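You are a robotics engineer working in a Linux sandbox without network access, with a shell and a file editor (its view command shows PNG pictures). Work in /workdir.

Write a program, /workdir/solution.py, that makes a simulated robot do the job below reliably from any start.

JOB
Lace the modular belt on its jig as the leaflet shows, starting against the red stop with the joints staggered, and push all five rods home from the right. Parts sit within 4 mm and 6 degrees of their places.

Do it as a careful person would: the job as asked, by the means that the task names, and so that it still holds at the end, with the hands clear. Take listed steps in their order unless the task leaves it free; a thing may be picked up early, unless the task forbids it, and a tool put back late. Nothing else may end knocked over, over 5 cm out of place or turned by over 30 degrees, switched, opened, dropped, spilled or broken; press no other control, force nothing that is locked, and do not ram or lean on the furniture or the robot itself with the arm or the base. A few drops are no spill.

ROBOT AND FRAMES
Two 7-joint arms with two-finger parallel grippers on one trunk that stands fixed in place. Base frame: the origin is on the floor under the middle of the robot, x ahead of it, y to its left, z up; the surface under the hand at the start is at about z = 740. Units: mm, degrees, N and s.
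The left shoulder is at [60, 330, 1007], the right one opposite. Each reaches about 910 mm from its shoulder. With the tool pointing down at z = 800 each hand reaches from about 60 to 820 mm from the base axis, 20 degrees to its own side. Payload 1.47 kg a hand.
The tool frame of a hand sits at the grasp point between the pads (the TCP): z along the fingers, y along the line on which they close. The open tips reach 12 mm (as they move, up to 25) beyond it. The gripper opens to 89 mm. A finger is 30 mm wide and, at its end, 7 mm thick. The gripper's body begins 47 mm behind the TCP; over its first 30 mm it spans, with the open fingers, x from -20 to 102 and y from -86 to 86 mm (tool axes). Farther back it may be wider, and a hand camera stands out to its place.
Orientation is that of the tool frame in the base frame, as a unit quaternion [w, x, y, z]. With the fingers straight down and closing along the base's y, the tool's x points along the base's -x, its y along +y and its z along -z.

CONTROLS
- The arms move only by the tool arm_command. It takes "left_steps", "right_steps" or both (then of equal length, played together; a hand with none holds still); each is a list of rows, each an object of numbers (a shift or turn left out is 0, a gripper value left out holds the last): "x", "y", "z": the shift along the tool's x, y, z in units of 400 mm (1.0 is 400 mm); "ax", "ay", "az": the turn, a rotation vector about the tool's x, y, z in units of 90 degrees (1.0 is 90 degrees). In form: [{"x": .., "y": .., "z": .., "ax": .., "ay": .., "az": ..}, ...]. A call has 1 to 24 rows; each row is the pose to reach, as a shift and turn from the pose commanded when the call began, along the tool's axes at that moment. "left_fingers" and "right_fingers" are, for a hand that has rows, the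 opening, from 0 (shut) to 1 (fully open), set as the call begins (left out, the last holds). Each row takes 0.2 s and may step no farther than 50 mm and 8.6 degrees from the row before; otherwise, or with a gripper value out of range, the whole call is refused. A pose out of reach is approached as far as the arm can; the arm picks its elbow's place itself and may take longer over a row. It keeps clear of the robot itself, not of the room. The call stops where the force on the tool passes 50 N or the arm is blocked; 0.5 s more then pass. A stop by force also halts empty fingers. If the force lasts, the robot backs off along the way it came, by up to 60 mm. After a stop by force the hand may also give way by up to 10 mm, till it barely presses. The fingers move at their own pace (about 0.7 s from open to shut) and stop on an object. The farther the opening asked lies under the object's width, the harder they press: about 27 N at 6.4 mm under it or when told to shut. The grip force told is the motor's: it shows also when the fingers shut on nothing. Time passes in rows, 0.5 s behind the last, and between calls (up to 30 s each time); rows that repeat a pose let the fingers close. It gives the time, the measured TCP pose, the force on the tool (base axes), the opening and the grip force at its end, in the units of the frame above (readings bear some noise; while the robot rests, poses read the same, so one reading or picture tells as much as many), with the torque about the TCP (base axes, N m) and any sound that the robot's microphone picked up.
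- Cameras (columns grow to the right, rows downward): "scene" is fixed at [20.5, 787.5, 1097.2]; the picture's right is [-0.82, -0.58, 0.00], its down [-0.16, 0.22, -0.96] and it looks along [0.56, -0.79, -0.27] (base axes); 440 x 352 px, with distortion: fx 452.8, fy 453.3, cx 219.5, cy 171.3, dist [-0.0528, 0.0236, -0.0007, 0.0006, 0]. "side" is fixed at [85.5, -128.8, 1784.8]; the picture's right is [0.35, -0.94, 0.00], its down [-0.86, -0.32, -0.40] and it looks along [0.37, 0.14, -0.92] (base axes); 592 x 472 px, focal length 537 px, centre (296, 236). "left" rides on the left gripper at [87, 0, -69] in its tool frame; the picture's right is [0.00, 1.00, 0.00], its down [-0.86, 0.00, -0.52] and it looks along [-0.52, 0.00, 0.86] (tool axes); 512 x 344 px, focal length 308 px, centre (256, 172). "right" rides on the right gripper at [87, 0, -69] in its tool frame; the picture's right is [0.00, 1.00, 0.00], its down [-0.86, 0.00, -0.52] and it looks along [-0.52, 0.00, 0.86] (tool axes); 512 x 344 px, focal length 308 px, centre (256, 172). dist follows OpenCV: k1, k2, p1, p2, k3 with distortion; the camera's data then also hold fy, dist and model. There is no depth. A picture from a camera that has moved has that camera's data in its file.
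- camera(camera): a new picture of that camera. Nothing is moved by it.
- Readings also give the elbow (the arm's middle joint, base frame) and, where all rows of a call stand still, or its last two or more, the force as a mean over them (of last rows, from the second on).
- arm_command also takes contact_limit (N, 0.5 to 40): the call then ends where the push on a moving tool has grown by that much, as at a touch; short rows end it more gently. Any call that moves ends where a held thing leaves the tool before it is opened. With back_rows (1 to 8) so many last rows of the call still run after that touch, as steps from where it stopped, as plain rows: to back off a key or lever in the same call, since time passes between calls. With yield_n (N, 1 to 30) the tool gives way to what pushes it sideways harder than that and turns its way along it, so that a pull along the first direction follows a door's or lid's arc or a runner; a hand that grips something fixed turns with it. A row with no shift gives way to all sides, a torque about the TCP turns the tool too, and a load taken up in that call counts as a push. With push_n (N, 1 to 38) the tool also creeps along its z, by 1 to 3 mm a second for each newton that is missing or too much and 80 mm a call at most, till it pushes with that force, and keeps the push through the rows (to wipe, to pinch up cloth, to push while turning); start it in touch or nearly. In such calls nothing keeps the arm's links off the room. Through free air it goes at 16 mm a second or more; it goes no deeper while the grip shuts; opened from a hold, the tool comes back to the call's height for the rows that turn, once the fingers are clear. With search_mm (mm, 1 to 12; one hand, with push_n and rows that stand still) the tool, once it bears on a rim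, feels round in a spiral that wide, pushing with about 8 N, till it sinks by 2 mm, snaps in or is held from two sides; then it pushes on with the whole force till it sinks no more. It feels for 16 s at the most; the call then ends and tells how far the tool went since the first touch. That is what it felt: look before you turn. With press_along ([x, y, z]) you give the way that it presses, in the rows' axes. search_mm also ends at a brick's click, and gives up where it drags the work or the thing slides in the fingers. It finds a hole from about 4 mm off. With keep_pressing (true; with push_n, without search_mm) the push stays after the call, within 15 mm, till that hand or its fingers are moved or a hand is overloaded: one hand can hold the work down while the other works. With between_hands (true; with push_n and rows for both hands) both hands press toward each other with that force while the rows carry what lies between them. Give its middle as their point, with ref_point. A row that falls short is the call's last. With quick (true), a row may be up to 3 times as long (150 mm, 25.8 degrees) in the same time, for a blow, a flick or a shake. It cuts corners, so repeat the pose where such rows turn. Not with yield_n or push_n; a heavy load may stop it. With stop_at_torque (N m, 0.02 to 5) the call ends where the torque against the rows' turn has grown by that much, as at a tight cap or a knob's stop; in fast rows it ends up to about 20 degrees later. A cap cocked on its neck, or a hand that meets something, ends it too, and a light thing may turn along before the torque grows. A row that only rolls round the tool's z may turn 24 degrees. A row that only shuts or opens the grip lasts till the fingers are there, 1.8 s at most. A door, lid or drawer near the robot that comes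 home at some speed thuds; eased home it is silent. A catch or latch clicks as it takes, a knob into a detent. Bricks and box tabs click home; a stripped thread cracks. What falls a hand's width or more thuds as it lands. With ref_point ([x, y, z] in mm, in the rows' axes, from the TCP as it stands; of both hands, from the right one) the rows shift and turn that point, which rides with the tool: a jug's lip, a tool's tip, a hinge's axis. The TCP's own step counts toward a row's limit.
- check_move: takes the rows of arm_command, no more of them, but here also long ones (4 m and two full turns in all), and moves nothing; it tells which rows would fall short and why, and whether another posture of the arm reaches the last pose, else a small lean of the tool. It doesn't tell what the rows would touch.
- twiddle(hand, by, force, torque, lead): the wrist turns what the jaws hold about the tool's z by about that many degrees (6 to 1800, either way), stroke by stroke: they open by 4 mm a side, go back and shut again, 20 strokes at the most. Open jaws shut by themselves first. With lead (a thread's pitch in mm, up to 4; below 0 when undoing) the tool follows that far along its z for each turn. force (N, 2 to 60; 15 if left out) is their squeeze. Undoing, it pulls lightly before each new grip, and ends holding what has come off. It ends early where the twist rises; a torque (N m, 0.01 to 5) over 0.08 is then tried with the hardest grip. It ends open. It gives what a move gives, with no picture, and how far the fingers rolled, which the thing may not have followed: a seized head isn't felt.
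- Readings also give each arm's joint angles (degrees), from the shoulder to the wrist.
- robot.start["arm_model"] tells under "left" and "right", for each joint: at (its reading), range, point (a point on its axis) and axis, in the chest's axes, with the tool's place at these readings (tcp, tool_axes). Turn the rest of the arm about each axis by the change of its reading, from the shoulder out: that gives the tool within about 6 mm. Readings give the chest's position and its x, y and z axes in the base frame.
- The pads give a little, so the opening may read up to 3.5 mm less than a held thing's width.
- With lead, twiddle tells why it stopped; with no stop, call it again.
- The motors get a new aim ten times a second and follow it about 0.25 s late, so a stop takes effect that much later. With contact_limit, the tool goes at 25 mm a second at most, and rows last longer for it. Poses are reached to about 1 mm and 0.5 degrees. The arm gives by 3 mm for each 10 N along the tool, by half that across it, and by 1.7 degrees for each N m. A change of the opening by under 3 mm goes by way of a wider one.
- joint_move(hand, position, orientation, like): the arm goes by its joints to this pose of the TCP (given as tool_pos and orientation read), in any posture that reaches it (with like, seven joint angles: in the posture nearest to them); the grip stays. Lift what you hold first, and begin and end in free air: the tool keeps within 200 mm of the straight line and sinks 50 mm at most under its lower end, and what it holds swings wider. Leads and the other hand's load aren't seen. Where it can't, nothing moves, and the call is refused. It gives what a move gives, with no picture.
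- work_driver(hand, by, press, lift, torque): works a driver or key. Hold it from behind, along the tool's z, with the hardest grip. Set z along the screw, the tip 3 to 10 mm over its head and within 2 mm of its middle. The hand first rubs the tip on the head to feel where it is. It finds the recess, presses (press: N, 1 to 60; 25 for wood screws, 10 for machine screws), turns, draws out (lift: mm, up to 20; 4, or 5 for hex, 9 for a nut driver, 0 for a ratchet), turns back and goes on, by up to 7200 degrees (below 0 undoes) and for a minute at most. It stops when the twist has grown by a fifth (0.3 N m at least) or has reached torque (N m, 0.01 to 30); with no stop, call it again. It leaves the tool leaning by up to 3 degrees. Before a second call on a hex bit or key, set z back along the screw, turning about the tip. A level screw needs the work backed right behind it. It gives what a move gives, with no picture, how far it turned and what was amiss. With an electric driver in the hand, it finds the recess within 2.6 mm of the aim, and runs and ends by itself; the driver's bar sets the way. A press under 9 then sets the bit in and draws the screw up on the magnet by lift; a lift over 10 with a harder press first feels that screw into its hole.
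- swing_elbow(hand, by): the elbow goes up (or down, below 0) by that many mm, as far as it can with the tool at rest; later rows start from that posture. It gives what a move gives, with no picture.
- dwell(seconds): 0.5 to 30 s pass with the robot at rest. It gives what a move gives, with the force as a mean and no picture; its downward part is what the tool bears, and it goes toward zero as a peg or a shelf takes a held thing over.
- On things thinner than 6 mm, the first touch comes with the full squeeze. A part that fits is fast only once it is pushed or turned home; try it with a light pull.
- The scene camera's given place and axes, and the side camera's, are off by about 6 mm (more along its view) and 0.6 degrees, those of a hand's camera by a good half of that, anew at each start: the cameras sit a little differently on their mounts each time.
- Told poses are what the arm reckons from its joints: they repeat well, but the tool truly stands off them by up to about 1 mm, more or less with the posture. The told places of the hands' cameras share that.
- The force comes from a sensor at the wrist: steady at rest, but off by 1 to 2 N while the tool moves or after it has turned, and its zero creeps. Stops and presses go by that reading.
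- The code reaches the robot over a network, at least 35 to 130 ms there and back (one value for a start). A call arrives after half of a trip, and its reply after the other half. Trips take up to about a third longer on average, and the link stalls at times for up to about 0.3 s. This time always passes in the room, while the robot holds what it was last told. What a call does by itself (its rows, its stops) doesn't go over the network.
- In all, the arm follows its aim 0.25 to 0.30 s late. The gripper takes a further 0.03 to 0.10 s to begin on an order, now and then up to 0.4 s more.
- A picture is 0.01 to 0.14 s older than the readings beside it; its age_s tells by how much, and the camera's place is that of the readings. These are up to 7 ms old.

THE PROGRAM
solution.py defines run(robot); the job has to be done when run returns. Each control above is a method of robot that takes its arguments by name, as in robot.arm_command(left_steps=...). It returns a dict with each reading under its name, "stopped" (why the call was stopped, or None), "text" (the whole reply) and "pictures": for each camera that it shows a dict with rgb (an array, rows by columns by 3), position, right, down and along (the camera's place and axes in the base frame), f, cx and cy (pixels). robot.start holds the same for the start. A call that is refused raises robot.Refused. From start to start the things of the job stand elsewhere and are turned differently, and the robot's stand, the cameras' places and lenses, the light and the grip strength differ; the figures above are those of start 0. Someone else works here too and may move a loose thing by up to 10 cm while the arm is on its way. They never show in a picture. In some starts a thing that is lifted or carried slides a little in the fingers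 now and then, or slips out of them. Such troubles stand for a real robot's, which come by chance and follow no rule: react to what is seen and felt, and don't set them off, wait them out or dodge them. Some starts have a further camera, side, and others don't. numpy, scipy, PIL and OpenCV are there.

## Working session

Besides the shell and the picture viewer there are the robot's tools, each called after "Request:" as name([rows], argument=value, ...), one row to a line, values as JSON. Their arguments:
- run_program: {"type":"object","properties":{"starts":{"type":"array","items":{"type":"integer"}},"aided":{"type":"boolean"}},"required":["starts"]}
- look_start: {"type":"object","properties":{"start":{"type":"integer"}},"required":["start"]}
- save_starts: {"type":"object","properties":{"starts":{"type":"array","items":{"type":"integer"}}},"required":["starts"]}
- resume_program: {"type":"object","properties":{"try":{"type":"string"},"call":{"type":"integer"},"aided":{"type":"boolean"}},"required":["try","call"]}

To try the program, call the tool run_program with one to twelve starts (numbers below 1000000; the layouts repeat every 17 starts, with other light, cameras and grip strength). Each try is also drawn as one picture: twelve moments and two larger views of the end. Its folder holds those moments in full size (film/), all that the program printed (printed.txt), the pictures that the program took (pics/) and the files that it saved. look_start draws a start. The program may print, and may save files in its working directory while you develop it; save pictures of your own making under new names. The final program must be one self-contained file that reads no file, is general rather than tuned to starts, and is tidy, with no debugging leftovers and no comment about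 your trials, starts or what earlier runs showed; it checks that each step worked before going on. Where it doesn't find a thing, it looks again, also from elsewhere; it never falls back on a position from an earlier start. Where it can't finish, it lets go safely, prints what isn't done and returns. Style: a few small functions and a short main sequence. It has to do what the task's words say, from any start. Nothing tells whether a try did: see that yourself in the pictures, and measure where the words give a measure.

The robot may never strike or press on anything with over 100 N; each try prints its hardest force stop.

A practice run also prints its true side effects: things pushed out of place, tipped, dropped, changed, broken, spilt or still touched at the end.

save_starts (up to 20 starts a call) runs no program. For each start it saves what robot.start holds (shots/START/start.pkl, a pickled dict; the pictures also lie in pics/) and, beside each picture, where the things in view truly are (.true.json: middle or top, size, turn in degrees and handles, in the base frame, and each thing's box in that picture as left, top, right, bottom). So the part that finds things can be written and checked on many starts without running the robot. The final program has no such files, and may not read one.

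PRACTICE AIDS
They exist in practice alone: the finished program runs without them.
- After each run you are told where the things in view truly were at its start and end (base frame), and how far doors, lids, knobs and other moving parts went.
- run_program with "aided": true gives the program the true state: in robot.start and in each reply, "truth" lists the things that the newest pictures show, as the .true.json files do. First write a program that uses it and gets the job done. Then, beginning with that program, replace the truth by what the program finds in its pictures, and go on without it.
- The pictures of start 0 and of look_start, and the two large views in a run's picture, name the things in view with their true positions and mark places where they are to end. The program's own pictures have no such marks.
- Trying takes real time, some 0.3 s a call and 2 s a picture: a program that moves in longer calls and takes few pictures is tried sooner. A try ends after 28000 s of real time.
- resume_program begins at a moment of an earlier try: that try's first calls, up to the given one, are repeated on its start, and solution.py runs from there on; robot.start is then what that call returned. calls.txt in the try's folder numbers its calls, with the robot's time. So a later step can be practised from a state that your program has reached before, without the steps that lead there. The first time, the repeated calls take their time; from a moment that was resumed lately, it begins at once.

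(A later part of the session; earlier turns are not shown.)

```bash
cd /workdir; ls runs; grep -v '#.* l \[' runs/005*/trace.txt | cut -c1-200
```

```text
002_start0
003_start0
004_start0
005_start0
a [-0.2 -0.3  0. ] [ 0.    0.11 -0.  ] [-0.2  0.   0. ]
a [-0.2 -0.6  0. ] [ 0.    0.11 -0.  ] [-0.2  0.   0. ]
a [0.3 0.8 0. ] [ 0.    0.11 -0.  ] [0.3 1.7 0. ]
a [0.2 0.3 0. ] [ 0. -0. -0.] [0.2 1.5 0. ]
a [0.2 0.  0. ] [ 0. -0. -0.] [0.2 1.5 0. ]
a [ 0.2 -0.3  0. ] [ 0. -0. -0.] [0.2 1.5 0. ]
a [-0.5  0.1  0.3] [ 0. -0. -0.] [-0.5  2.2  0.3]
a [-0.5 -0.2  0.3] [ 0. -0. -0.] [-0.5  2.2  0.3]
a [0.4 0.4 0.2] [ 0.    0.11 -0.  ] [0.4 3.1 0.2]
a [0.3 0.  0.2] [ 0.    0.11 -0.  ] [0.3 3.  0.2]
b [0.2 0.6 0.2] [-0.23  0.34 -0.  ] [0.2 0.6 0.2]
b [-0.1  0.2 -0.3] [-0.11  0.46  0.11] [-0.1  0.2 -0.3]
b [-0.3  0.2 -0.5] [-0.11  0.46  0.11] [-0.3  0.4 -0.5]
b [ 0.3  0.2 -0.2] [-0.23  0.46  0.11] [ 0.3  0.6 -0.2]
b [-0.1  0.  -0.3] [-0.23  0.46  0.23] [-0.1  0.6 -0.3]
b [-0.1  0.2 -0.3] [-0.23  0.46  0.23] [-0.1  1.  -0.3]
b [ 0.2  0.1 -0.2] [-0.11  0.46  0.11] [ 0.2  1.1 -0.2]
c [-0.5 -0.4 -0.4] [-0.23  0.46  0.11] [-0.5 -0.4 -0.4]
c [ 0.  -0.1 -0.3] [-0.23  0.46  0.11] [ 0.  -0.1 -0.3]
c [-0.1 -0.4 -0.5] [-0.23  0.46  0.11] [-0.1 -0.2 -0.5]
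c [-0.1 -0.7 -0.6] [-0.23  0.46  0.11] [-0.1 -0.3 -0.6]
c [-0.4  0.5  0.1] [-0.23  0.46  0.11] [-0.4  1.1  0.1]
c [ 0.1  0.4 -0.4] [-0.23  0.46  0.11] [ 0.1  1.2 -0.4]
c [ 0.3  0.1 -0.5] [-0.23  0.46  0.11] [ 0.3  1.1 -0.5]
d [ 0.   0.  -0.3] [-0.23  0.46  0.11] [ 0.   0.  -0.3]
d [-0.2 -0.1 -0.2] [-0.23  0.46  0.11] [-0.2 -0.1 -0.2]
d [ 0.3 -0.1 -0.1] [-0.23  0.46  0.23] [ 0.3  0.1 -0.1]
d [-0.1  0.1 -0.1] [-0.23  0.46  0.11] [-0.1  0.5 -0.1]
d [0.3 0.1 0.1] [-0.23  0.46  0.11] [0.3 0.7 0.1]
d [-0.2 -0.4  0.3] [-0.23  0.46  0.11] [-0.2  0.4  0.3]
d [ 0.   0.3 -0.5] [-0.23  0.46  0.11] [ 0.   1.3 -0.5]
  #33 281.9 r [509.3, 4.9, 907.2] F [3.1, 3.7, -1.8] o 88.8 0.0
  #34 camera right
  #35 286.1 r [527.4, -19.4, 877.0] F [4.3, 5.2, -2.6] o 88.8 0.1
  #36 camera right
jig [637.92 -19.12 769.66   0.     0.    -0.07] 0.78 mount [ 4.6   2.84 -0.81 -0.11 -0.45  0.04]
  #37 289.6 r [539.8, -319.8, 872.1] F [2.9, 3.6, -1.8] o 88.8 0.1
  #38 camera right
[(array([ 545.76, -388.14,  756.64,   -0.04,    0.  ,   -0.18]), np.float64(0.8985915492957747)), (array([ 505.73, -388.  ,  756.78,   -0.01,    0.  ,   -0.12]), np.float64(0.952247191011236)), (array
  #39 291.7 r [539.9, -319.9, 872.1] F [2.8, 3.7, -1.7] o 17.6 0.0
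  #40 293.2 r [585.5, -320.2, 795.2] F [2.8, 3.6, -1.8] o 17.6 0.0
  #41 294.9 r [585.3, -320.5, 775.4] F [0.2, 0.0, 0.0] o 17.6 0.1
  #42 296.1 r [585.4, -320.5, 775.4] F [0.0, 0.0, 0.1] o 5.6 25.4
  #43 camera right
gripped [ 0.79  0.28  0.65 -0.08 -0.24  0.01] [ 585.04 -387.94  757.18    0.27   -0.     -0.29] 0.87
  #44 298.6 r [591.1, -170.0, 814.1] F [0.0, -0.1, -0.2] o 5.6 25.2
  #45 300.3 r [590.8, -169.8, 794.6] F [0.0, 0.0, 0.0] o 5.6 25.9
  #46 camera right
before [ 0.03 -0.11  0.09 -0.58 -0.    0.06] tip [-1.11 -3.29 -0.95] 0.83 jig [-0.01 -0.17  0.53 -0.    0.    0.  ] 0.57
  #47 302.1 r [590.8, -161.7, 794.8] F [0.1, -0.2, -0.1] o 5.6 25.6
  #48 303.8 r [590.8, -149.3, 794.6] F [0.3, -0.2, 0.2] o 5.6 25.3
  #49 305.7 r [591.2, -135.3, 794.8] F [-0.5, -0.9, 2.1] o 5.6 26.1
  #50 307.5 r [591.3, -121.6, 794.6] F [0.2, -0.6, 1.9] o 5.6 26.3
  #51 camera right
in [ 0.08 -0.08  0.04 -0.57  0.    0.08] tip [-0.65 44.97 -0.89] 0.46 jig [ 0.01 -0.04  0.43 -0.    0.01 -0.  ] 0.55
  #52 309.0 r [591.0, -121.4, 794.1] F [0.2, 0.0, -0.1] o 17.9 0.0
  #53 310.5 r [590.7, -219.4, 794.3] F [0.0, 0.1, -0.3] o 17.9 0.0
  #54 camera right
  #55 311.9 r [590.7, -219.4, 794.3] F [0.0, 0.1, -0.2] o 0.0 21.4
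  #56 314.6 r [590.8, -183.9, 796.7] F [0.1, -0.2, 0.3] o 0.0 21.7
  #57 317.1 r [591.0, -153.8, 796.2] F [0.0, 0.0, 0.1] o 0.0 22.1
  #58 319.3 r [590.7, -128.6, 796.1] F [-0.1, 0.0, 0.0] o 0.0 22.3
  #59 320.8 r [590.7, -119.2, 796.7] F [0.0, -0.1, -0.1] o 0.0 21.5
  #60 322.1 r [591.1, -113.7, 795.6] F [0.0, -0.1, -0.1] o 0.0 21.6
  #61 323.2 r [590.9, -113.2, 795.8] F [0.0, -2.8, 0.2] o 0.0 21.0
  #62 324.3 r [591.7, -113.1, 796.0] F [-0.3, -5.9, 0.9] o 0.0 21.2
  #63 325.9 r [591.6, -72.7, 840.3] F [-0.2, -0.1, 0.2] o 0.0 22.1
  #64 camera right
  #65 327.8 r [591.6, -72.7, 840.5] F [0.0, -0.2, 0.1] o 88.8 0.0
  #66 camera right
```

```bash
cd /workdir; ls; ls src w runs; wc -l src/*.py; cat src/a_geo.py src/b_vis.py
```

```text
pics
runs
shots
solution.py
src
start0
w
runs:
002_start0
003_start0
004_start0
005_start0

src:
a_geo.py
b_vis.py
c_find.py
d_hand.py
dev.py
e_cal.py
x1.py
x2.py

w:
ba.py
core.py
crop.py
fing.py
g.json
geo.py
lay.png
leaf.png
lib0.py
lm.py
m.png
mon.py
ov.py
ov.txt
ov2.py
side0.png
side1.png
side2.png
t1.py
t2.py
vis0.py
z.png
  164 src/a_geo.py
  161 src/b_vis.py
  123 src/c_find.py
   65 src/d_hand.py
   29 src/dev.py
   24 src/e_cal.py
   37 src/x1.py
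   27 src/x2.py
  630 total
"""Laces a modular belt on its jig, row by row and rod by rod, in the order of the leaflet.

All things are found by fitting the edges of their known shapes to the hand cameras' pictures.
Poses are 4 x 4 matrices in the base frame; lengths are in mm, angles in degrees, forces in N.
"""
import functools
import itertools

import cv2
import numpy as np
from numpy.linalg import inv, norm
from scipy.signal import fftconvolve
from scipy.spatial.transform import Rotation

# The leaflet's rows from the red stop on, each as (left module, right module).
ROWS = [("long belt", "short belt"), ("short flight", "long flight"), ("long belt", "short belt"),
        ("short belt", "long belt"), ("long flight", "short flight"), ("short belt", "long belt")]

TABLE_Z = 740.0
PITCH, KNUCKLE_PITCH, KNUCKLE_WIDTH = 38.0, 24.0, 11.2
THICKNESS, HALF_BODY, HALF_DEPTH, FLIGHT_TOP = 14.0, 11.4, 26.0, 39.0
ROD_LENGTH, ROD_HEAD, ROD_RADIUS, RACK_HEIGHT = 143.0, 7.1, 3.0, 17.0
PLATE_HEIGHT, PLATE_LENGTH, HALF_LANE, TOOTH_DEPTH, FIRST_TOOTH = 30.0, 272.0, 73.3, 8.8, 27.2


# ---------------------------------------------------------------- poses and shapes

def pose(x=0.0, y=0.0, z=0.0, rx=0.0, ry=0.0, rz=0.0):
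    matrix = np.eye(4)
    matrix[:3, :3] = Rotation.from_rotvec([rx, ry, rz], degrees=True).as_matrix()
    matrix[:3, 3] = x, y, z
    return matrix


def coordinates(matrix):
    """The inverse of pose(): shift and rotation vector."""
    return np.r_[matrix[:3, 3], Rotation.from_matrix(matrix[:3, :3]).as_rotvec(degrees=True)]


def apply(matrix, points):
    return np.asarray(points, float) @ matrix[:3, :3].T + matrix[:3, 3]


def heading(matrix):
    """The turn about the vertical, taken from the y axis: 0 where that points to the robot's left."""
    return np.degrees(np.arctan2(-matrix[0, 1], matrix[1, 1]))


def level(matrix):
    return pose(*matrix[:3, 3], rz=heading(matrix))


def at_height(matrix, z):
    return pose(z=z - matrix[2, 3]) @ matrix


def unit(vectors):
    return vectors / np.maximum(norm(vectors, axis=-1, keepdims=True), 1e-9)


def prism(outline, ys):
    """A convex solid along y, as its two end faces; the outline is in x and z."""
    return np.array([[(x, y, z) for x, z in outline] for y in ys], float)


def box(xs, ys, zs):
    return prism([(xs[0], zs[0]), (xs[1], zs[0]), (xs[1], zs[1]), (xs[0], zs[1])], ys)


def arc(x, z, radius, start, end, count):
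    return [(x + radius * np.cos(a), z + radius * np.sin(a)) for a in np.radians(np.linspace(start, end, count))]


def cone(ys, radii):
    return np.concatenate([prism(arc(0, 0, r, 0, 345, 24), [y]) for y, r in zip(ys, radii)])


def face_planes(solid):
    """Outward normals and offsets of a solid's sides, then of its two ends."""
    first, second = solid
    normals = unit(np.vstack([np.cross(np.roll(first, -1, 0) - first, second - first), [[0, 1, 0]] * 2]))
    points = np.vstack([first, first[0], second[0]])
    normals *= np.sign(((points - solid.mean((0, 1))) * normals).sum(1))[:, None]
    return normals, (normals * points).sum(1)


class Shape:
    """A union of convex solids, with points along their edges and the faces that meet there."""

    def __init__(self, solids, spacing=1.5):
        self.solids = solids
        self.planes = [face_planes(solid) for solid in solids]
        samples = []
        for (first, second), (normals, _) in zip(solids, self.planes):
            for i in range(len(first)):
                for a, b, other in ((first[i - 1], first[i], -2), (second[i - 1], second[i], -1),
                                    (first[i], second[i], i)):
                    count = max(1, int(norm(b - a) / spacing))
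                    samples += [(a + (b - a) * (k + 0.5) / count, unit(b - a), normals[:-2][i - 1], normals[other])
                                for k in range(count)]
        self.points, self.tangents, self.normals_a, self.normals_b = np.array(samples).transpose(1, 0, 2)


def half_length(kind):
    return (2 if "long" in kind else 1) * KNUCKLE_PITCH - 0.4


def knuckle_places(kind):
    """Where along a module its front knuckles are; the rear ones are at the opposite places."""
    return np.arange(KNUCKLE_WIDTH / 2 - half_length(kind), half_length(kind), KNUCKLE_PITCH)


def module_shape(kind):
    """Origin in the middle of the underside, y along the hinges."""
    half, radius = half_length(kind), THICKNESS / 2
    outline = [(HALF_BODY, 0)] + arc(PITCH / 2, radius, radius, -90, 90, 11) + [(HALF_BODY, THICKNESS)]
    solids = [box((-HALF_BODY, HALF_BODY), (-half, half), (0, THICKNESS))]
    for y in knuckle_places(kind):
        knuckle = prism(outline, (y - KNUCKLE_WIDTH / 2, y + KNUCKLE_WIDTH / 2))
        solids += [knuckle, knuckle * [-1, -1, 1]]
    if "flight" in kind:
        solids.append(box((-1.9, 1.9), (1 - half, half - 1), (THICKNESS, FLIGHT_TOP - 0.3)))
    return Shape(solids)


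def rod_shape():
    """Origin under the head, y toward the tip."""
    return Shape([cone((-ROD_HEAD, 0), (5, 5)), cone((0, ROD_LENGTH - 5), (ROD_RADIUS, ROD_RADIUS)),
                  cone((ROD_LENGTH - 5, ROD_LENGTH), (ROD_RADIUS, 0.9))], 1.0)


def jig_shape():
    """Origin on the plate at the red stop, in the middle of the lane; the rows follow along -x."""
    right, left = -HALF_LANE - TOOTH_DEPTH, HALF_LANE + 12
    teeth = [box((-x - 8, -x + 8), (right, -HALF_LANE), (0, 5.1)) for x in FIRST_TOOTH + PITCH * np.arange(len(ROWS))]
    return Shape([box((-PLATE_LENGTH, 10.3), (right + 0.3, left), (-9.5, 0)),
                  box((0, 10.3), (right, HALF_LANE), (0, 11.8)),
                  box((-PLATE_LENGTH, 10.3), (HALF_LANE, left), (0, 11.9))] + teeth, 2.0)


def tip_reach(opening):
    """How far the finger tips reach beyond the TCP."""
    return np.sqrt(55.0 ** 2 - (opening / 2 - 8.9) ** 2) - 29.4


def finger_shape(opening):
    """Plates, pads, backs and links of both fingers in the tool's frame."""
    def slab(half, short, ys):
        end = tip_reach(opening) - short
        corners = arc(half - 4, end - 4, 4, 0, 90, 5) + arc(4 - half, end - 4, 4, 90, 180, 5)
        return prism([(half, end - 45)] + corners + [(-half, end - 45)], opening / 2 + np.array(ys))

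    solids = [slab(16.1, 0, (2.2, 7)), slab(14.9, 1.2, (0.2, 2.2)), slab(8, 9.2, (7, 14)), slab(16, 38, (0, 26))]
    return Shape(solids + [solid * [1, -1, 1] for solid in solids], 1.0)


SHAPES = {kind: module_shape(kind) for row in ROWS for kind in row}
SHAPES.update(rod=rod_shape(), jig=jig_shape())


class Thing:
    def __init__(self, kind, where, shape=None):
        self.kind, self.pose, self.shape = kind, where, shape or SHAPES[kind]
        self.match = 0.0  # the share of its edges that the pictures confirmed


# ---------------------------------------------------------------- fitting shapes to pictures

CAMERA_MOUNT = pose(87, 0, -68.6, ry=-31.14) @ pose(rz=90)


class View:
    """A picture with the poses of its camera and of the fingers that show in it."""

    def __init__(self, picture, tool, opening, mount):
        self.fingers = Thing("fingers", tool, finger_shape(opening))
        self.mount = mount
        self.focal, self.centre = picture["f"], np.array([picture["cx"], picture["cy"]]) - 0.5
        self.image = cv2.GaussianBlur(np.asarray(picture["rgb"], np.float32), (0, 0), 0.7)

    @property
    def camera(self):
        return self.fingers.pose @ self.mount

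    def project(self, points):
        local = apply(inv(self.camera), points)
        return self.centre + self.focal * local[..., :2] / np.maximum(local[..., 2:], 1)

    def rays(self, pixels):
        return unit(np.c_[(pixels - self.centre) / self.focal, np.ones(len(pixels))] @ self.camera[:3, :3].T)

    def on_plane(self, pixels, z):
        eye, rays = self.camera[:3, 3], self.rays(pixels)
        return eye + rays * (z - eye[2]) / np.minimum(rays[:, 2:], -0.05)

    def inside(self, pixels):
        return ((pixels > 4) & (pixels < np.array(self.image.shape[1::-1]) - 5)).all(-1)

    def colours(self, pixels):
        return cv2.remap(self.image, pixels.astype(np.float32), None, cv2.INTER_CUBIC, borderMode=cv2.BORDER_REPLICATE)

    def cast(self, pixels, things):
        """Distance and surface normal of what each pixel's ray meets first."""
        rays, depth, normal = self.rays(pixels), np.full(len(pixels), 1e4), np.zeros((len(pixels), 3))
        for thing in things:
            eye, local = apply(inv(thing.pose), self.camera[:3, 3]), rays @ thing.pose[:3, :3]
            for solid, (normals, offsets) in zip(thing.shape.solids, thing.shape.planes):
                corners = solid.reshape(-1, 3)
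                middle = corners.mean(0)
                aside = norm(middle - eye) ** 2 - (local @ (middle - eye)) ** 2
                near = np.flatnonzero(aside < ((corners - middle) ** 2).sum(1).max())
                slope = local[near] @ normals.T + 1e-12
                steps = (offsets - normals @ eye) / slope
                entries = np.where(slope < 0, steps, -np.inf)
                entry = entries.max(1)
                hit = (entry > 0) & (entry < np.minimum(np.where(slope > 0, steps, np.inf).min(1), depth[near]))
                depth[near[hit]] = entry[hit]
                normal[near[hit]] = normals[entries.argmax(1)[hit]] @ thing.pose[:3, :3].T
        return depth, normal


def visible_edges(view, thing, others=()):
    """Those edge points of a thing that should show, and the direction across each in the picture."""
    shape = thing.shape
    to_eye = apply(inv(thing.pose), view.camera[:3, 3]) - shape.points
    facing_a, facing_b = (unit(to_eye) * shape.normals_a).sum(1), (unit(to_eye) * shape.normals_b).sum(1)
    crease = (np.minimum(facing_a, facing_b) > 0.08) & ((shape.normals_a * shape.normals_b).sum(1) < 0.5)
    pixels = view.project(apply(thing.pose, shape.points))
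    chosen = ((facing_a * facing_b < 0) | crease) & view.inside(pixels)
    points, pixels, distance = shape.points[chosen], pixels[chosen], norm(to_eye[chosen], axis=1)
    along = view.project(apply(thing.pose, points + 0.1 * shape.tangents[chosen])) - pixels
    across = unit(along[:, ::-1] * [1, -1])
    scene = {thing, view.fingers, *others}
    depth, normal = view.cast(np.vstack([pixels, pixels + across, pixels - across]), scene)
    depth, normal = depth.reshape(3, -1), normal.reshape(3, -1, 3)
    smooth = ((normal[1] * normal[2]).sum(1) > 0.9) & (abs(depth[1] - depth[2]) < 4)
    shown = (depth[0] > distance - 0.5) & (depth.min(0) > distance - 8) & ~smooth
    if thing.kind == "fingers":
        shown &= (depth.max(0) > 1e3) & (points[:, 2] > shape.points[:, 2].max() - 25)
    return points[shown], across[shown]


def find_edges(view, pixels, across, reach):
    """The clearest step in colour within reach of each pixel, and how far to trust it."""
    steps = np.arange(-reach - 1, reach + 1.1, 0.5)
    profile = view.colours(pixels[:, None] + across[:, None] * steps[:, None])
    slope = norm(profile[:, 2:] - profile[:, :-2], axis=2)
    before, here, after, steps = slope[:, :-2], slope[:, 1:-1], slope[:, 2:], steps[2:-2]
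    merit = (here > before) * (here >= after) * here * np.exp(-0.5 * (steps / (0.6 * reach)) ** 2)
    best = np.arange(len(pixels)), merit.argmax(1)
    fine = (after - before)[best] / np.maximum((2 * here - before - after)[best], 1e-6)
    found = pixels + across * (steps[best[1]] + 0.25 * np.clip(fine, -1, 1))[:, None]
    return found, np.clip((here[best] - 2.5) / 6, 0, 1) * (merit[best] > 0)


def refine(sights, place, spread, slack, others=()):
    """Finds the values for which place(values) lays the things' edges on those in the views.

    sights are pairs of a view and a thing; spread is how far from zero each value may be expected,
    and slack how many mm the edges may be off. Returns the share of the edges that are confirmed.
    """
    spread = np.array(spread, float)
    values, share = np.zeros(len(spread)), 0.0

    def misses(scaled, edges):
        place(scaled * spread)
        return np.concatenate([((view.project(apply(thing.pose, points)) - found) * across).sum(1)
                               for view, thing, points, across, found in edges])

    for narrowing in (1, 0.75, 0.5, 0.3, 0):
        edges, trust, reaches = [], [], []
        for view, thing in sights:
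            points, across = visible_edges(view, thing, others)
            if len(points) >= 20:
                places = apply(thing.pose, points)
                reach = max(2, round(narrowing * slack * view.focal / norm(places - view.camera[:3, 3], axis=1).mean()))
                found, clarity = find_edges(view, view.project(places), across, reach)
                edges.append((view, thing, points, across, found))
                trust, reaches = np.r_[trust, clarity], np.r_[reaches, [reach] * len(points)]
        if not edges:
            return 0.0
        miss = misses(values, edges)
        slopes = np.stack([misses(values + nudge, edges) - miss for nudge in 1e-3 * np.eye(len(values))], 1) * 1e3
        step = np.zeros(len(values))
        for scale in (0.5, 0.35, 0.25, 0.2, 0.2):
            weighted = slopes.T * (0.5 * trust / (1 + ((miss + slopes @ step) / (scale * reaches)) ** 2))
            step = -np.linalg.solve(weighted @ slopes + np.eye(len(values)), weighted @ miss + values)
        values = values + step
        share = np.mean((abs(misses(values, edges)) < 0.8) & (trust > 0.2))
    return share


def fit(views, thing, spread, slack, others=()):
    """Moves a thing to where the views show it; spread is for its shifts and turns in its own axes."""
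    start = thing.pose

    def place(values):
        thing.pose = start @ pose(*values)

    thing.match = refine([(view, thing) for view in views], place, spread, slack, others)
    return thing.match


def search(view, thing, moves, others=()):
    """Moves a thing by that one of the given moves which lays its edges best on the picture's."""
    points, across = visible_edges(view, thing, others)
    if len(points) < 20:
        return
    field, wanted = edge_field(view.image, 1.5), (across @ [1, -1j]) ** 2

    def score(move):
        pixels = view.project(apply(thing.pose @ move, points))
        inside = view.inside(pixels)
        column, row = np.rint(pixels[inside]).astype(int).T
        return (field[row, column] * wanted[inside]).real.sum()

    thing.pose = thing.pose @ max(moves, key=score)


def edge_field(image, blur):
    """Edge directions as complex numbers of twice their angle, near 1 in size on clear edges."""
    gradient = (cv2.Sobel(image, cv2.CV_32F, 1, 0) + 1j * cv2.Sobel(image, cv2.CV_32F, 0, 1)) / 8
    energy = (abs(gradient) ** 2).sum(2)
    field = (gradient ** 2).sum(2) / (energy + 0.5 * cv2.GaussianBlur(energy, (0, 0), 3) + 30)
    return cv2.GaussianBlur(field.real, (0, 0), blur) + 1j * cv2.GaussianBlur(field.imag, (0, 0), blur)
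```

```bash
cd /workdir; cat src/c_find.py src/d_hand.py src/e_cal.py src/dev.py
```

```text
# ---------------------------------------------------------------- finding things

FLAT = (5, 5, 0.7, 0, 0, 5)


def blobs(view, mask, z):
    """The pose (y toward the thinner end), length and width of each patch of a mask on the plane at z."""
    for contour in cv2.findContours(mask.astype(np.uint8), cv2.RETR_EXTERNAL, cv2.CHAIN_APPROX_NONE)[0]:
        if len(contour) > 60:
            points = view.on_plane(contour[:, 0].astype(float), z)
            middle, sides, angle = cv2.minAreaRect(points[:, :2].astype(np.float32))
            where = pose(*middle, z, rz=angle + 90 * (sides[0] > sides[1]))
            across, along, _ = apply(inv(where), points).T
            back, front = (np.ptp(across[along * end > max(sides) / 2 - 9]) for end in (-1, 1))
            yield where @ pose(rz=180 * (front > back)), max(sides), min(sides)


def find_jig(view):
    """The jig, known by its red stop, or None."""
    red, green, blue = view.image.transpose(2, 0, 1) + 8
    jigs = []
    for middle, length, width in blobs(view, (red > 1.8 * green) & (green < 1.4 * blue), TABLE_Z + PLATE_HEIGHT + 9):
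        if 120 < length < 190 and width < 35:
            for turn in (0, 180):
                jig = Thing("jig", middle @ pose(rz=turn) @ pose(-4, 4, -9))
                search(view, jig, [pose(x, y, z, rz=a) for x in range(-6, 7, 3) for y in range(-18, 19, 3)
                                   for z in (-5, 0, 5) for a in range(-3, 4)])
                fit([view], jig, (5, 5, 5, 0.5, 0.5, 2), 7)
                jigs.append(jig)
    return max((jig for jig in jigs if jig.match > 0.55), key=lambda jig: jig.match, default=None)


def plan_view(view, z, middle, radius):
    """The edge field of the plane at z from above, at 2 mm a pixel."""
    span = np.arange(-radius, radius, 1.0)
    points = np.stack([*np.meshgrid(middle[0] + span, middle[1] + span), np.full((len(span),) * 2, z)], -1)
    pixels = view.project(points)
    clear = np.ones(view.image.shape[:2], np.uint8)
    for solid in view.fingers.shape.solids:
        outline = view.project(apply(view.fingers.pose, solid.reshape(-1, 3)))
        cv2.fillConvexPoly(clear, cv2.convexHull(outline.astype(np.int32)), 0)
    clear = cv2.remap(cv2.erode(clear, np.ones((7, 7))), pixels.astype(np.float32), None, cv2.INTER_NEAREST)
    return halved(edge_field(view.colours(pixels), 0.7) * (clear * view.inside(pixels)))


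def halved(field):
    return (field[::2, ::2] + field[1::2, ::2] + field[::2, 1::2] + field[1::2, 1::2]) / 4


@functools.cache
def outline_template(size, turn):
    """The edge field of a module's top face, as plan_view() would show it."""
    image = np.zeros((472, 472, 3), np.float32)
    for solid in SHAPES[size + " belt"].solids:
        corners = (apply(pose(59, 59, rz=turn), solid.reshape(-1, 3))[:, :2] * 4).astype(np.int32)
        cv2.fillConvexPoly(image, cv2.convexHull(corners), (12, 12, 12))
    field = halved(edge_field(cv2.resize(image, (118, 118), interpolation=cv2.INTER_AREA), 0.3))
    return field / abs(field).sum()


def module_guesses(field, size):
    """Places (x, y, turn) in a plan view that look like a module's outline, the best first."""
    turns = range(-90, 90, 4)
    scores = np.array([fftconvolve(field, outline_template(size, turn).conj(), "same").real for turn in turns])
    best = scores.max(0)
    rows, columns = np.nonzero((best > 0.08) & (best == cv2.dilate(best, np.ones((9, 9)))))
    peaks = sorted(zip(rows, columns), key=lambda peak: -best[peak])[:40]
    return [(2 * column + 0.5, 2 * row + 0.5, turns[scores[:, row, column].argmax()]) for row, column in peaks]


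def module_kind(view, where, size):
    """The kind of module that the colour at this place stands for, or None."""
    half = half_length(size) - 5
    pixels = view.project(apply(where, [(x, y, THICKNESS) for x in (-7, 7) for y in np.linspace(-half, half, 8)]))
    pixels = pixels[view.inside(pixels) & (view.cast(pixels, [view.fingers])[0] > 1e3)]
    if len(pixels) < 8:
        return None
    red, green, blue = view.colours(pixels[None])[0].T + 5
    is_blue, is_bright = blue > 1.8 * red, green > 0.68 * np.percentile(view.image[..., 1], 80)
    is_plain = ~is_blue & (red < 1.4 * blue)
    if np.mean(is_plain & is_bright) > 0.6:
        return size + " flight"
    return size + " belt" if np.mean(is_blue if size == "long" else is_plain & ~is_bright) > 0.8 else None


def footprint(where, half_x, half_y):
    return apply(where, [(x * half_x, y * half_y, 0) for x, y in ((1, 1), (-1, 1), (-1, -1), (1, -1))])[:, :2]


def overlap(a, b):
    outlines = [footprint(m.pose, HALF_BODY + 4, half_length(m.kind) - 2).astype(np.float32) for m in (a, b)]
    return cv2.intersectConvexConvex(*outlines)[0] > 0


def find_modules(view, z, middle, radius, others=()):
    """The modules that lie flat at height z within radius of middle."""
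    field, guesses = plan_view(view, z + THICKNESS, middle, radius), []
    for size in ("long", "short"):
        for x, y, turn in module_guesses(field, size):
            where = pose(middle[0] - radius + x, middle[1] - radius + y, z, rz=turn)
            kind = module_kind(view, where, size)
            if kind and not any(other.match > 0.8 and overlap(Thing(kind, where), other) for other in guesses):
                guesses.append(Thing(kind, where))
                fit([view], guesses[-1], FLAT, 3, others)
    found = []
    for module in sorted(guesses, key=lambda m: (0.6 - m.match) * half_length(m.kind)):
        if module.match > 0.68 and not any(overlap(module, other) for other in found):
            found.append(module)
    return found


def find_rods(view, z, others=()):
    """The rods that lie about level near height z and show in their whole length."""
    red, green, blue = view.image.transpose(2, 0, 1) + 8
    orange = (red > 1.6 * green) & (green > 1.25 * blue) & (red > 0.6 * np.percentile(red, 80))
    rods = []
    for middle, length, width in blobs(view, orange, z):
        if 125 < length < 200 and width < 20:
            rods.append(Thing("rod", middle @ pose(y=(ROD_HEAD - ROD_LENGTH) / 2)))
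            fit([view], rods[-1], (4, 4, 3, 0.3, 0, 3), 3, others)
    return [rod for rod in rods if rod.match > 0.6]


# ---------------------------------------------------------------- the hands

WIDE_OPEN = 89.0


def tool_pose(where, turn, opening):
    """The tool pointing down, with the middle of its finger tips at the given pose."""
    return where @ pose(z=tip_reach(opening), rz=turn) @ pose(ry=180)


class Hand:
    def __init__(self, robot, name):
        self.robot, self.name, self.side = robot, name, 1 if name == "left" else -1
        self.mount = CAMERA_MOUNT
        self.bias = pose()  # from the told pose to the one that the pictures of the jig give
        self.read(robot.start)
        self.aim = self.told

    @property
    def pose(self):
        return self.bias @ self.told

    def read(self, reply):
        w, x, y, z = reply[self.name + "_orientation"]
        self.told = pose(*reply[self.name + "_tool_pos"], *Rotation.from_quat([x, y, z, w]).as_rotvec(degrees=True))
        self.force, self.opening = np.array(reply[self.name + "_force"]), reply[self.name + "_opening"]

    def command(self, rows, **options):
        """Sends told poses as one call; returns whether it ran to its end."""
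        steps = [coordinates(inv(self.aim) @ row) / [400, 400, 400, 90, 90, 90] for row in rows]
        options[self.name + "_steps"] = [dict(zip(("x", "y", "z", "ax", "ay", "az"), map(float, s))) for s in steps]
        reply = self.robot.arm_command(**options)
        self.read(reply)
        done = not reply["stopped"] and norm((self.told - rows[-1])[:3, 3]) < 6
        self.aim = rows[-1] if done else self.told
        return done

    def move(self, *targets, step=35, **options):
        """Goes through the targets in straight lines, step mm a row; returns whether it got there."""
        rows, last = [], self.aim
        for target in targets:
            change = coordinates(inv(self.bias @ last) @ target)
            count = int(max(norm(change[:3]) / step, norm(change[3:]) / 8)) + 1
            rows += [last @ pose(*change * (k + 1) / count) for k in range(count)]
            last = rows[-1]
        rows.append(last)
        return all(self.command(rows[i:i + 24], **options) for i in range(0, len(rows), 24))

    def settle(self, target, within=0.25, **options):
        """Goes to the target and takes out what the arm misses it by."""
        for _ in range(4):
            if not self.move(target, **options):
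                return False
            if norm((self.pose - target)[:3, 3]) < within:
                break
            self.aim = pose(*(self.told - self.aim)[:3, 3]) @ self.aim
        return True

    def grip(self, opening):
        self.command([self.aim] * 2, **{self.name + "_fingers": opening / WIDE_OPEN})

    def look(self):
        return View(self.robot.camera(camera=self.name)["pictures"][self.name], self.pose, self.opening, self.mount)


def calibrate(hand):
    """Finds how the camera sits on the hand, from its fingers and the jig; returns the jig."""
    view = None
    hand.move(tool_pose(pose(510, -20 - 25 * hand.side, 895), 90 * hand.side, WIDE_OPEN))
    view = hand.look()
    fingers = Thing("fingers", view.fingers.pose, view.fingers.shape)
    search(view, fingers, [pose(*shift) for shift in itertools.product(np.arange(-10.5, 11, 1.5), repeat=3)])
    hand.mount = view.mount = mount = inv(fingers.pose) @ view.camera
    jig = find_jig(view)
    start = jig.pose = level(jig.pose)
    hand.move(tool_pose(start @ pose(-110, 0, 95), 180, WIDE_OPEN))
    views = [view, hand.look()]
    second = views[1].fingers.pose

    def place(values):
        hand.mount = views[0].mount = views[1].mount = mount @ pose(*values[:6])
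        jig.pose = start @ pose(*values[6:9], rz=values[9])
        views[1].fingers.pose = second @ pose(*values[10:])

    sights = [(view, thing) for view in views for thing in (jig, view.fingers)]
    jig.match = refine(sights, place, (3, 3, 3, 0.4, 0.4, 0.4, 3, 3, 3, 1, 0.4, 0.4, 0.4, 0.04, 0.04, 0.04), 3)
    return jig


import pickle, time, traceback
np.set_printoptions(precision=2, suppress=True, linewidth=200)
DEV = []
TRACE = open('trace.txt', 'w')
def say(*a):
    print(*[round(float(x), 2) if isinstance(x, float) else x for x in a], file=TRACE, flush=True)
class Spy:
    def __init__(s, robot):
        s.r = robot; s.start = robot.start; s.Refused = robot.Refused; s.n = 0; s.truth = None
    def __getattr__(s, k):
        def f(**a):
            r = getattr(s.r, k)(**a); s.n += 1; s.truth = r.get('truth')
            DEV.append((k, a, r))
            if k != 'camera':
                h = a.get('hand') or ('left' if 'left_steps' in a else 'right')
                extra = [l for l in r['text'].split('\n') if not l.startswith(('left', 'right', 'chest', 'time'))]
                say(f'  #{s.n}', r.get('time'), h[0], r.get(h + '_tool_pos'), 'F', r.get(h + '_force'), 'o', r.get(h + '_opening'), r.get(h + '_grip_force'), *extra)
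            else:
                say(f'  #{s.n} camera', a['camera'])
            return r
        return f
_run = run
def run(robot):
    try:
        _run(Spy(robot))
    finally:
        pickle.dump((robot.start, DEV), open('log.pkl', 'wb'))
```

```bash
cd /workdir; cat src/x1.py src/x2.py; cat w/core.py w/mon.py
```

```text
def run(robot):
    L,R=Hand(robot,'left'),Hand(robot,'right')
    R.move(tool_pose(pose(480,-330,960),-90,89))
    jig=calibrate(L);say('jig',coordinates(jig.pose),jig.match,'mount',coordinates(inv(CAMERA_MOUNT)@L.mount))
    robot.dwell(seconds=2);L.grip(11);a=L.told;L.look();say('told vs cam',coordinates(inv(a)@L.told))
    T=tool_pose(jig.pose@pose(-100,0,8),180,11)
    L.move(T)
    say('steps y')
    for k in (1,2,3,4,5,4,3,2,1,0): L.move(pose(y=.2*k)@T)
    say('slide x')
    for k in range(1,7): L.move(pose(x=3*k)@T,step=3)
    say('touch')
    L.move(pose(z=-14)@T,step=1,contact_limit=3);L.move(L.pose);L.move(T);say(T[:3,3])
    L.move(pose(z=60)@T)
    for (x,y,row,ty) in ((477,156,0,24),(382,128,0,-48),(365,200,1,48),(545,312,1,-24)):
        L.grip(62)
        L.move(tool_pose(pose(x,y,815),90,62));v=L.look()
        m=min(find_modules(v,740,(x,y),120),key=lambda m:norm(m.pose[:2,3]-(x,y)));say(m.kind,coordinates(m.pose),m.match)
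        G=tool_pose(at_height(m.pose,742),90,52)
        L.move(pose(z=35)@G);L.move(G,contact_limit=10);L.grip(0)
        L.move(pose(z=75)@G);hold=inv(G)@m.pose
        target=jig.pose@pose(-26.3-38*row,ty,0);stage=target@pose(-58,-np.sign(ty)*4,0)
        L.move(pose(z=46)@stage@inv(hold),pose(z=15)@stage@inv(hold));v=L.look();m.pose=L.pose@hold;fit([v],m,(1,3,2,3,3,1),3);say('held',coordinates(inv(hold)@inv(L.pose)@m.pose),m.match)
        hold=inv(L.pose)@m.pose
        L.move(pose(z=-3)@stage@inv(hold),step=2,contact_limit=3);L.grip(60);L.move(pose(z=45)@L.pose);L.grip(17)
        B=lambda P:tool_pose(P@pose(-29,-6,5),180,11)
        L.move(pose(z=40)@B(stage),pose(z=15)@B(stage));v=L.look();m.pose=stage;fit([v],m,FLAT,3);j=Thing('jig',jig.pose);fit([v],j,(.5,.5,.5,.05,.05,.05),2,[m])
        say('staged',coordinates(inv(stage)@m.pose),m.match,'jig',coordinates(inv(jig.pose)@j.pose),j.match)
        L.settle(pose(z=11)@B(m.pose));L.move(B(m.pose),step=2,contact_limit=5);L.grip(0);v=L.look();fit([v],m,(1,1,1,1,1,1),2);say('gripped',coordinates(inv(stage)@m.pose),m.match)
        hold=inv(L.pose)@level(m.pose);tg=at_height(target,m.pose[2,3]+.3)
        L.move(tg@pose(-56)@inv(hold),step=4,contact_limit=6);L.settle(tg@pose(-17)@inv(hold),step=4,contact_limit=6)
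        v=L.look();m.pose=L.pose@hold;fit([v],m,(1,1,1,1,1,1),2);say('entry',coordinates(inv(target)@m.pose),m.match)
        L.move(tg@inv(hold),step=2,contact_limit=6);L.grip(16);m.pose=L.pose@hold;L.move(pose(z=20)@L.pose,step=5)
        v=L.look();fit([v],m,(1,1,1,1,1,1),2);j=Thing('jig',jig.pose);fit([v],j,(.5,.5,.5,.05,.05,.05),2,[m]);say('laid',coordinates(inv(target)@m.pose),m.match,'jig',coordinates(inv(jig.pose)@j.pose),j.match)
        L.move(pose(z=30)@L.pose)


def run(robot):
    L,R=Hand(robot,'left'),Hand(robot,'right')
    T=L.aim.copy();E=lambda tag:say(tag,(L.told-L.aim)[:3,3],coordinates(L.told@inv(L.aim))[3:],(L.told-T)[:3,3])
    for k in range(1,11): L.command([pose(y=.3*k)@T]);E('a')
    for k in (0,0,1,2,3,4,5): L.command([pose(-15,.2*k)@T]*2+[pose(y=.2*k)@T]*2);E('b')
    for k in (0,0,1,2,3,4,5): L.command([pose(-2,-2+.2*k)@T]*2+[pose(y=.2*k)@T]*2);E('c')
    for k in (0,0,1,2,3,4,5): L.command([pose(x,.2*k)@T for x in(-4,-4,-3,-2,-1,0,0)],contact_limit=6);E('d')
    L.move(tool_pose(pose(480,200,900),90,17))
    jig=calibrate(R);say('jig',coordinates(jig.pose),jig.match,'mount',coordinates(inv(CAMERA_MOUNT)@R.mount))
    R.move(tool_pose(pose(540,-320,860),-90,89));v=R.look();rods=find_rods(v,757);say([(coordinates(r.pose),r.match) for r in rods])
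    rod=min(rods,key=lambda r:abs(r.pose[0,3]-586));R.grip(18)
    G=tool_pose(level(rod.pose)@pose(0,68,-6),-90,6)
    R.move(pose(z=20)@G);R.move(G,contact_limit=6);R.grip(0);v=R.look();fit([v],rod,(2,2,1,1,0,1),2);say('gripped',coordinates(inv(R.pose@inv(G)@rod.pose)@rod.pose),coordinates(rod.pose),rod.match)
    hold=inv(R.pose)@rod.pose
    home=jig.pose@pose(-26.3-19-1,-72,7)
    R.move(pose(z=45)@G,home@pose(0,-147,20)@inv(hold));R.move(home@pose(0,-147,0)@inv(hold),contact_limit=6)
    def see(tag):
        v=R.look();rod.pose=R.pose@hold;fit([v],rod,(1,2,1,2,0,1),2);j=Thing('jig',jig.pose);fit([v],j,(1,1,1,.05,.05,.05),2,[rod]);say(tag,coordinates(inv(R.pose@hold)@rod.pose),'tip',apply(inv(home)@rod.pose,[0,143,0]),rod.match,'jig',coordinates(inv(jig.pose)@j.pose),j.match)
    see('before')
    for y in (-138,-126,-112,-98): R.move(home@pose(0,y,0)@inv(hold),step=3,contact_limit=8)
    see('in')
    R.grip(18);R.move(home@pose(0,-98-98,0)@inv(hold));R.look();R.grip(0)
    for y in (-70,-40,-15,-5,0,3,6): 
        if not R.move(tool_pose(home@pose(0,y-ROD_HEAD-16,-5),-90,0),step=4,contact_limit=15): break
    R.move(R.pose@pose(-5,0,0),R.pose@pose(-5,0,-25),R.pose@pose(40,0,-45));R.look();R.grip(89);R.look()
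exec(''.join(open(f'/workdir/src/{n}.py').read() for n in ('a_geo','b_vis','c_find')))
import pickle,glob,json,time
np.set_printoptions(precision=2,suppress=True,linewidth=160)
def log(n): return pickle.load(open(glob.glob(f'/workdir/runs/{n}_*')[0]+'/log.pkl','rb'))
def draw(view,things,S=1,label=''):
    im=cv2.resize(view.image[...,::-1],None,fx=S,fy=S,interpolation=cv2.INTER_CUBIC).clip(0,255).astype(np.uint8)
    for t in things:
        p,_=visible_edges(view,t,things)
        for q in ((view.project(apply(t.pose,p))+.5)*S).astype(int): im[q[1],q[0]]=(255,0,255)
        q=(view.project(t.pose[:3,3])*S).astype(int);cv2.putText(im,f'{t.match:.2f}',tuple(map(int,q)),0,.5,(0,160,0),1)
    cv2.putText(im,label,(5,18),0,0.6,(0,0,255),1)
    return im
def sheet(ims,cols,name='m.png'):
    ims=list(ims)
    while len(ims)%cols: ims.append(ims[0]*0)
    cv2.imwrite('/workdir/w/'+name,np.vstack([np.hstack(ims[i:i+cols]) for i in range(0,len(ims),cols)]))
def truth(i): return json.load(open(f'/workdir/shots/{i%17}/pics/000_left.true.json'))['things']
def compare(found,i):
    out=[]
    for m in found:
        t=min(truth(i),key=lambda t:norm(np.array(t['centre'][:2])-m.pose[:2,3]));d=m.pose[:2,3]-t['centre'][:2];a=(heading(m.pose)-t['yaw'])%180-90
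        ok=t['name'].startswith(m.kind) and norm(d)<6 and abs(a)<3
        out.append(f"{''.join(w[0] for w in m.kind.split())}{m.match:.2f}"+('' if ok else f'!BAD{m.pose[:2,3].round()}'))
    return ' '.join(out)
def fingercal(v):
    ghost=Thing('fingers',v.fingers.pose,v.fingers.shape)
    search(v,ghost,[pose(*p) for p in itertools.product(np.arange(-9,10,1.5),repeat=3)])
    m=v.mount=inv(ghost.pose)@v.fingers.pose@v.mount
    def place(x): v.mount=m@pose(*x)
    v.fingers.match=refine([(v,v.fingers)],place,(3,3,3,.2,.2,.2),2)
    return coordinates(v.mount@inv(CAMERA_MOUNT))
import sys,cv2,glob,numpy as np
# usage: mon.py rundir cols scale n1 n2 ...
d=sys.argv[1];cols=int(sys.argv[2]);sc=float(sys.argv[3]);ims=[]
d=glob.glob(f'/workdir/runs/{d}_*')[0] if not d.startswith('/') else d
for n in sys.argv[4:]:
    for f in sorted(glob.glob(f'{d}/pics/{int(n):03d}_*.png')):
        im=cv2.resize(cv2.imread(f),(int(512*sc),int(344*sc)),interpolation=cv2.INTER_CUBIC)
        cv2.putText(im,f.split('/')[-1][:-4],(5,18),0,0.6,(0,0,255),1);ims.append(im)
while len(ims)%cols: ims.append(ims[0]*0)
cv2.imwrite('/workdir/w/m.png',np.vstack([np.hstack(ims[i:i+cols]) for i in range(0,len(ims),cols)]))
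```

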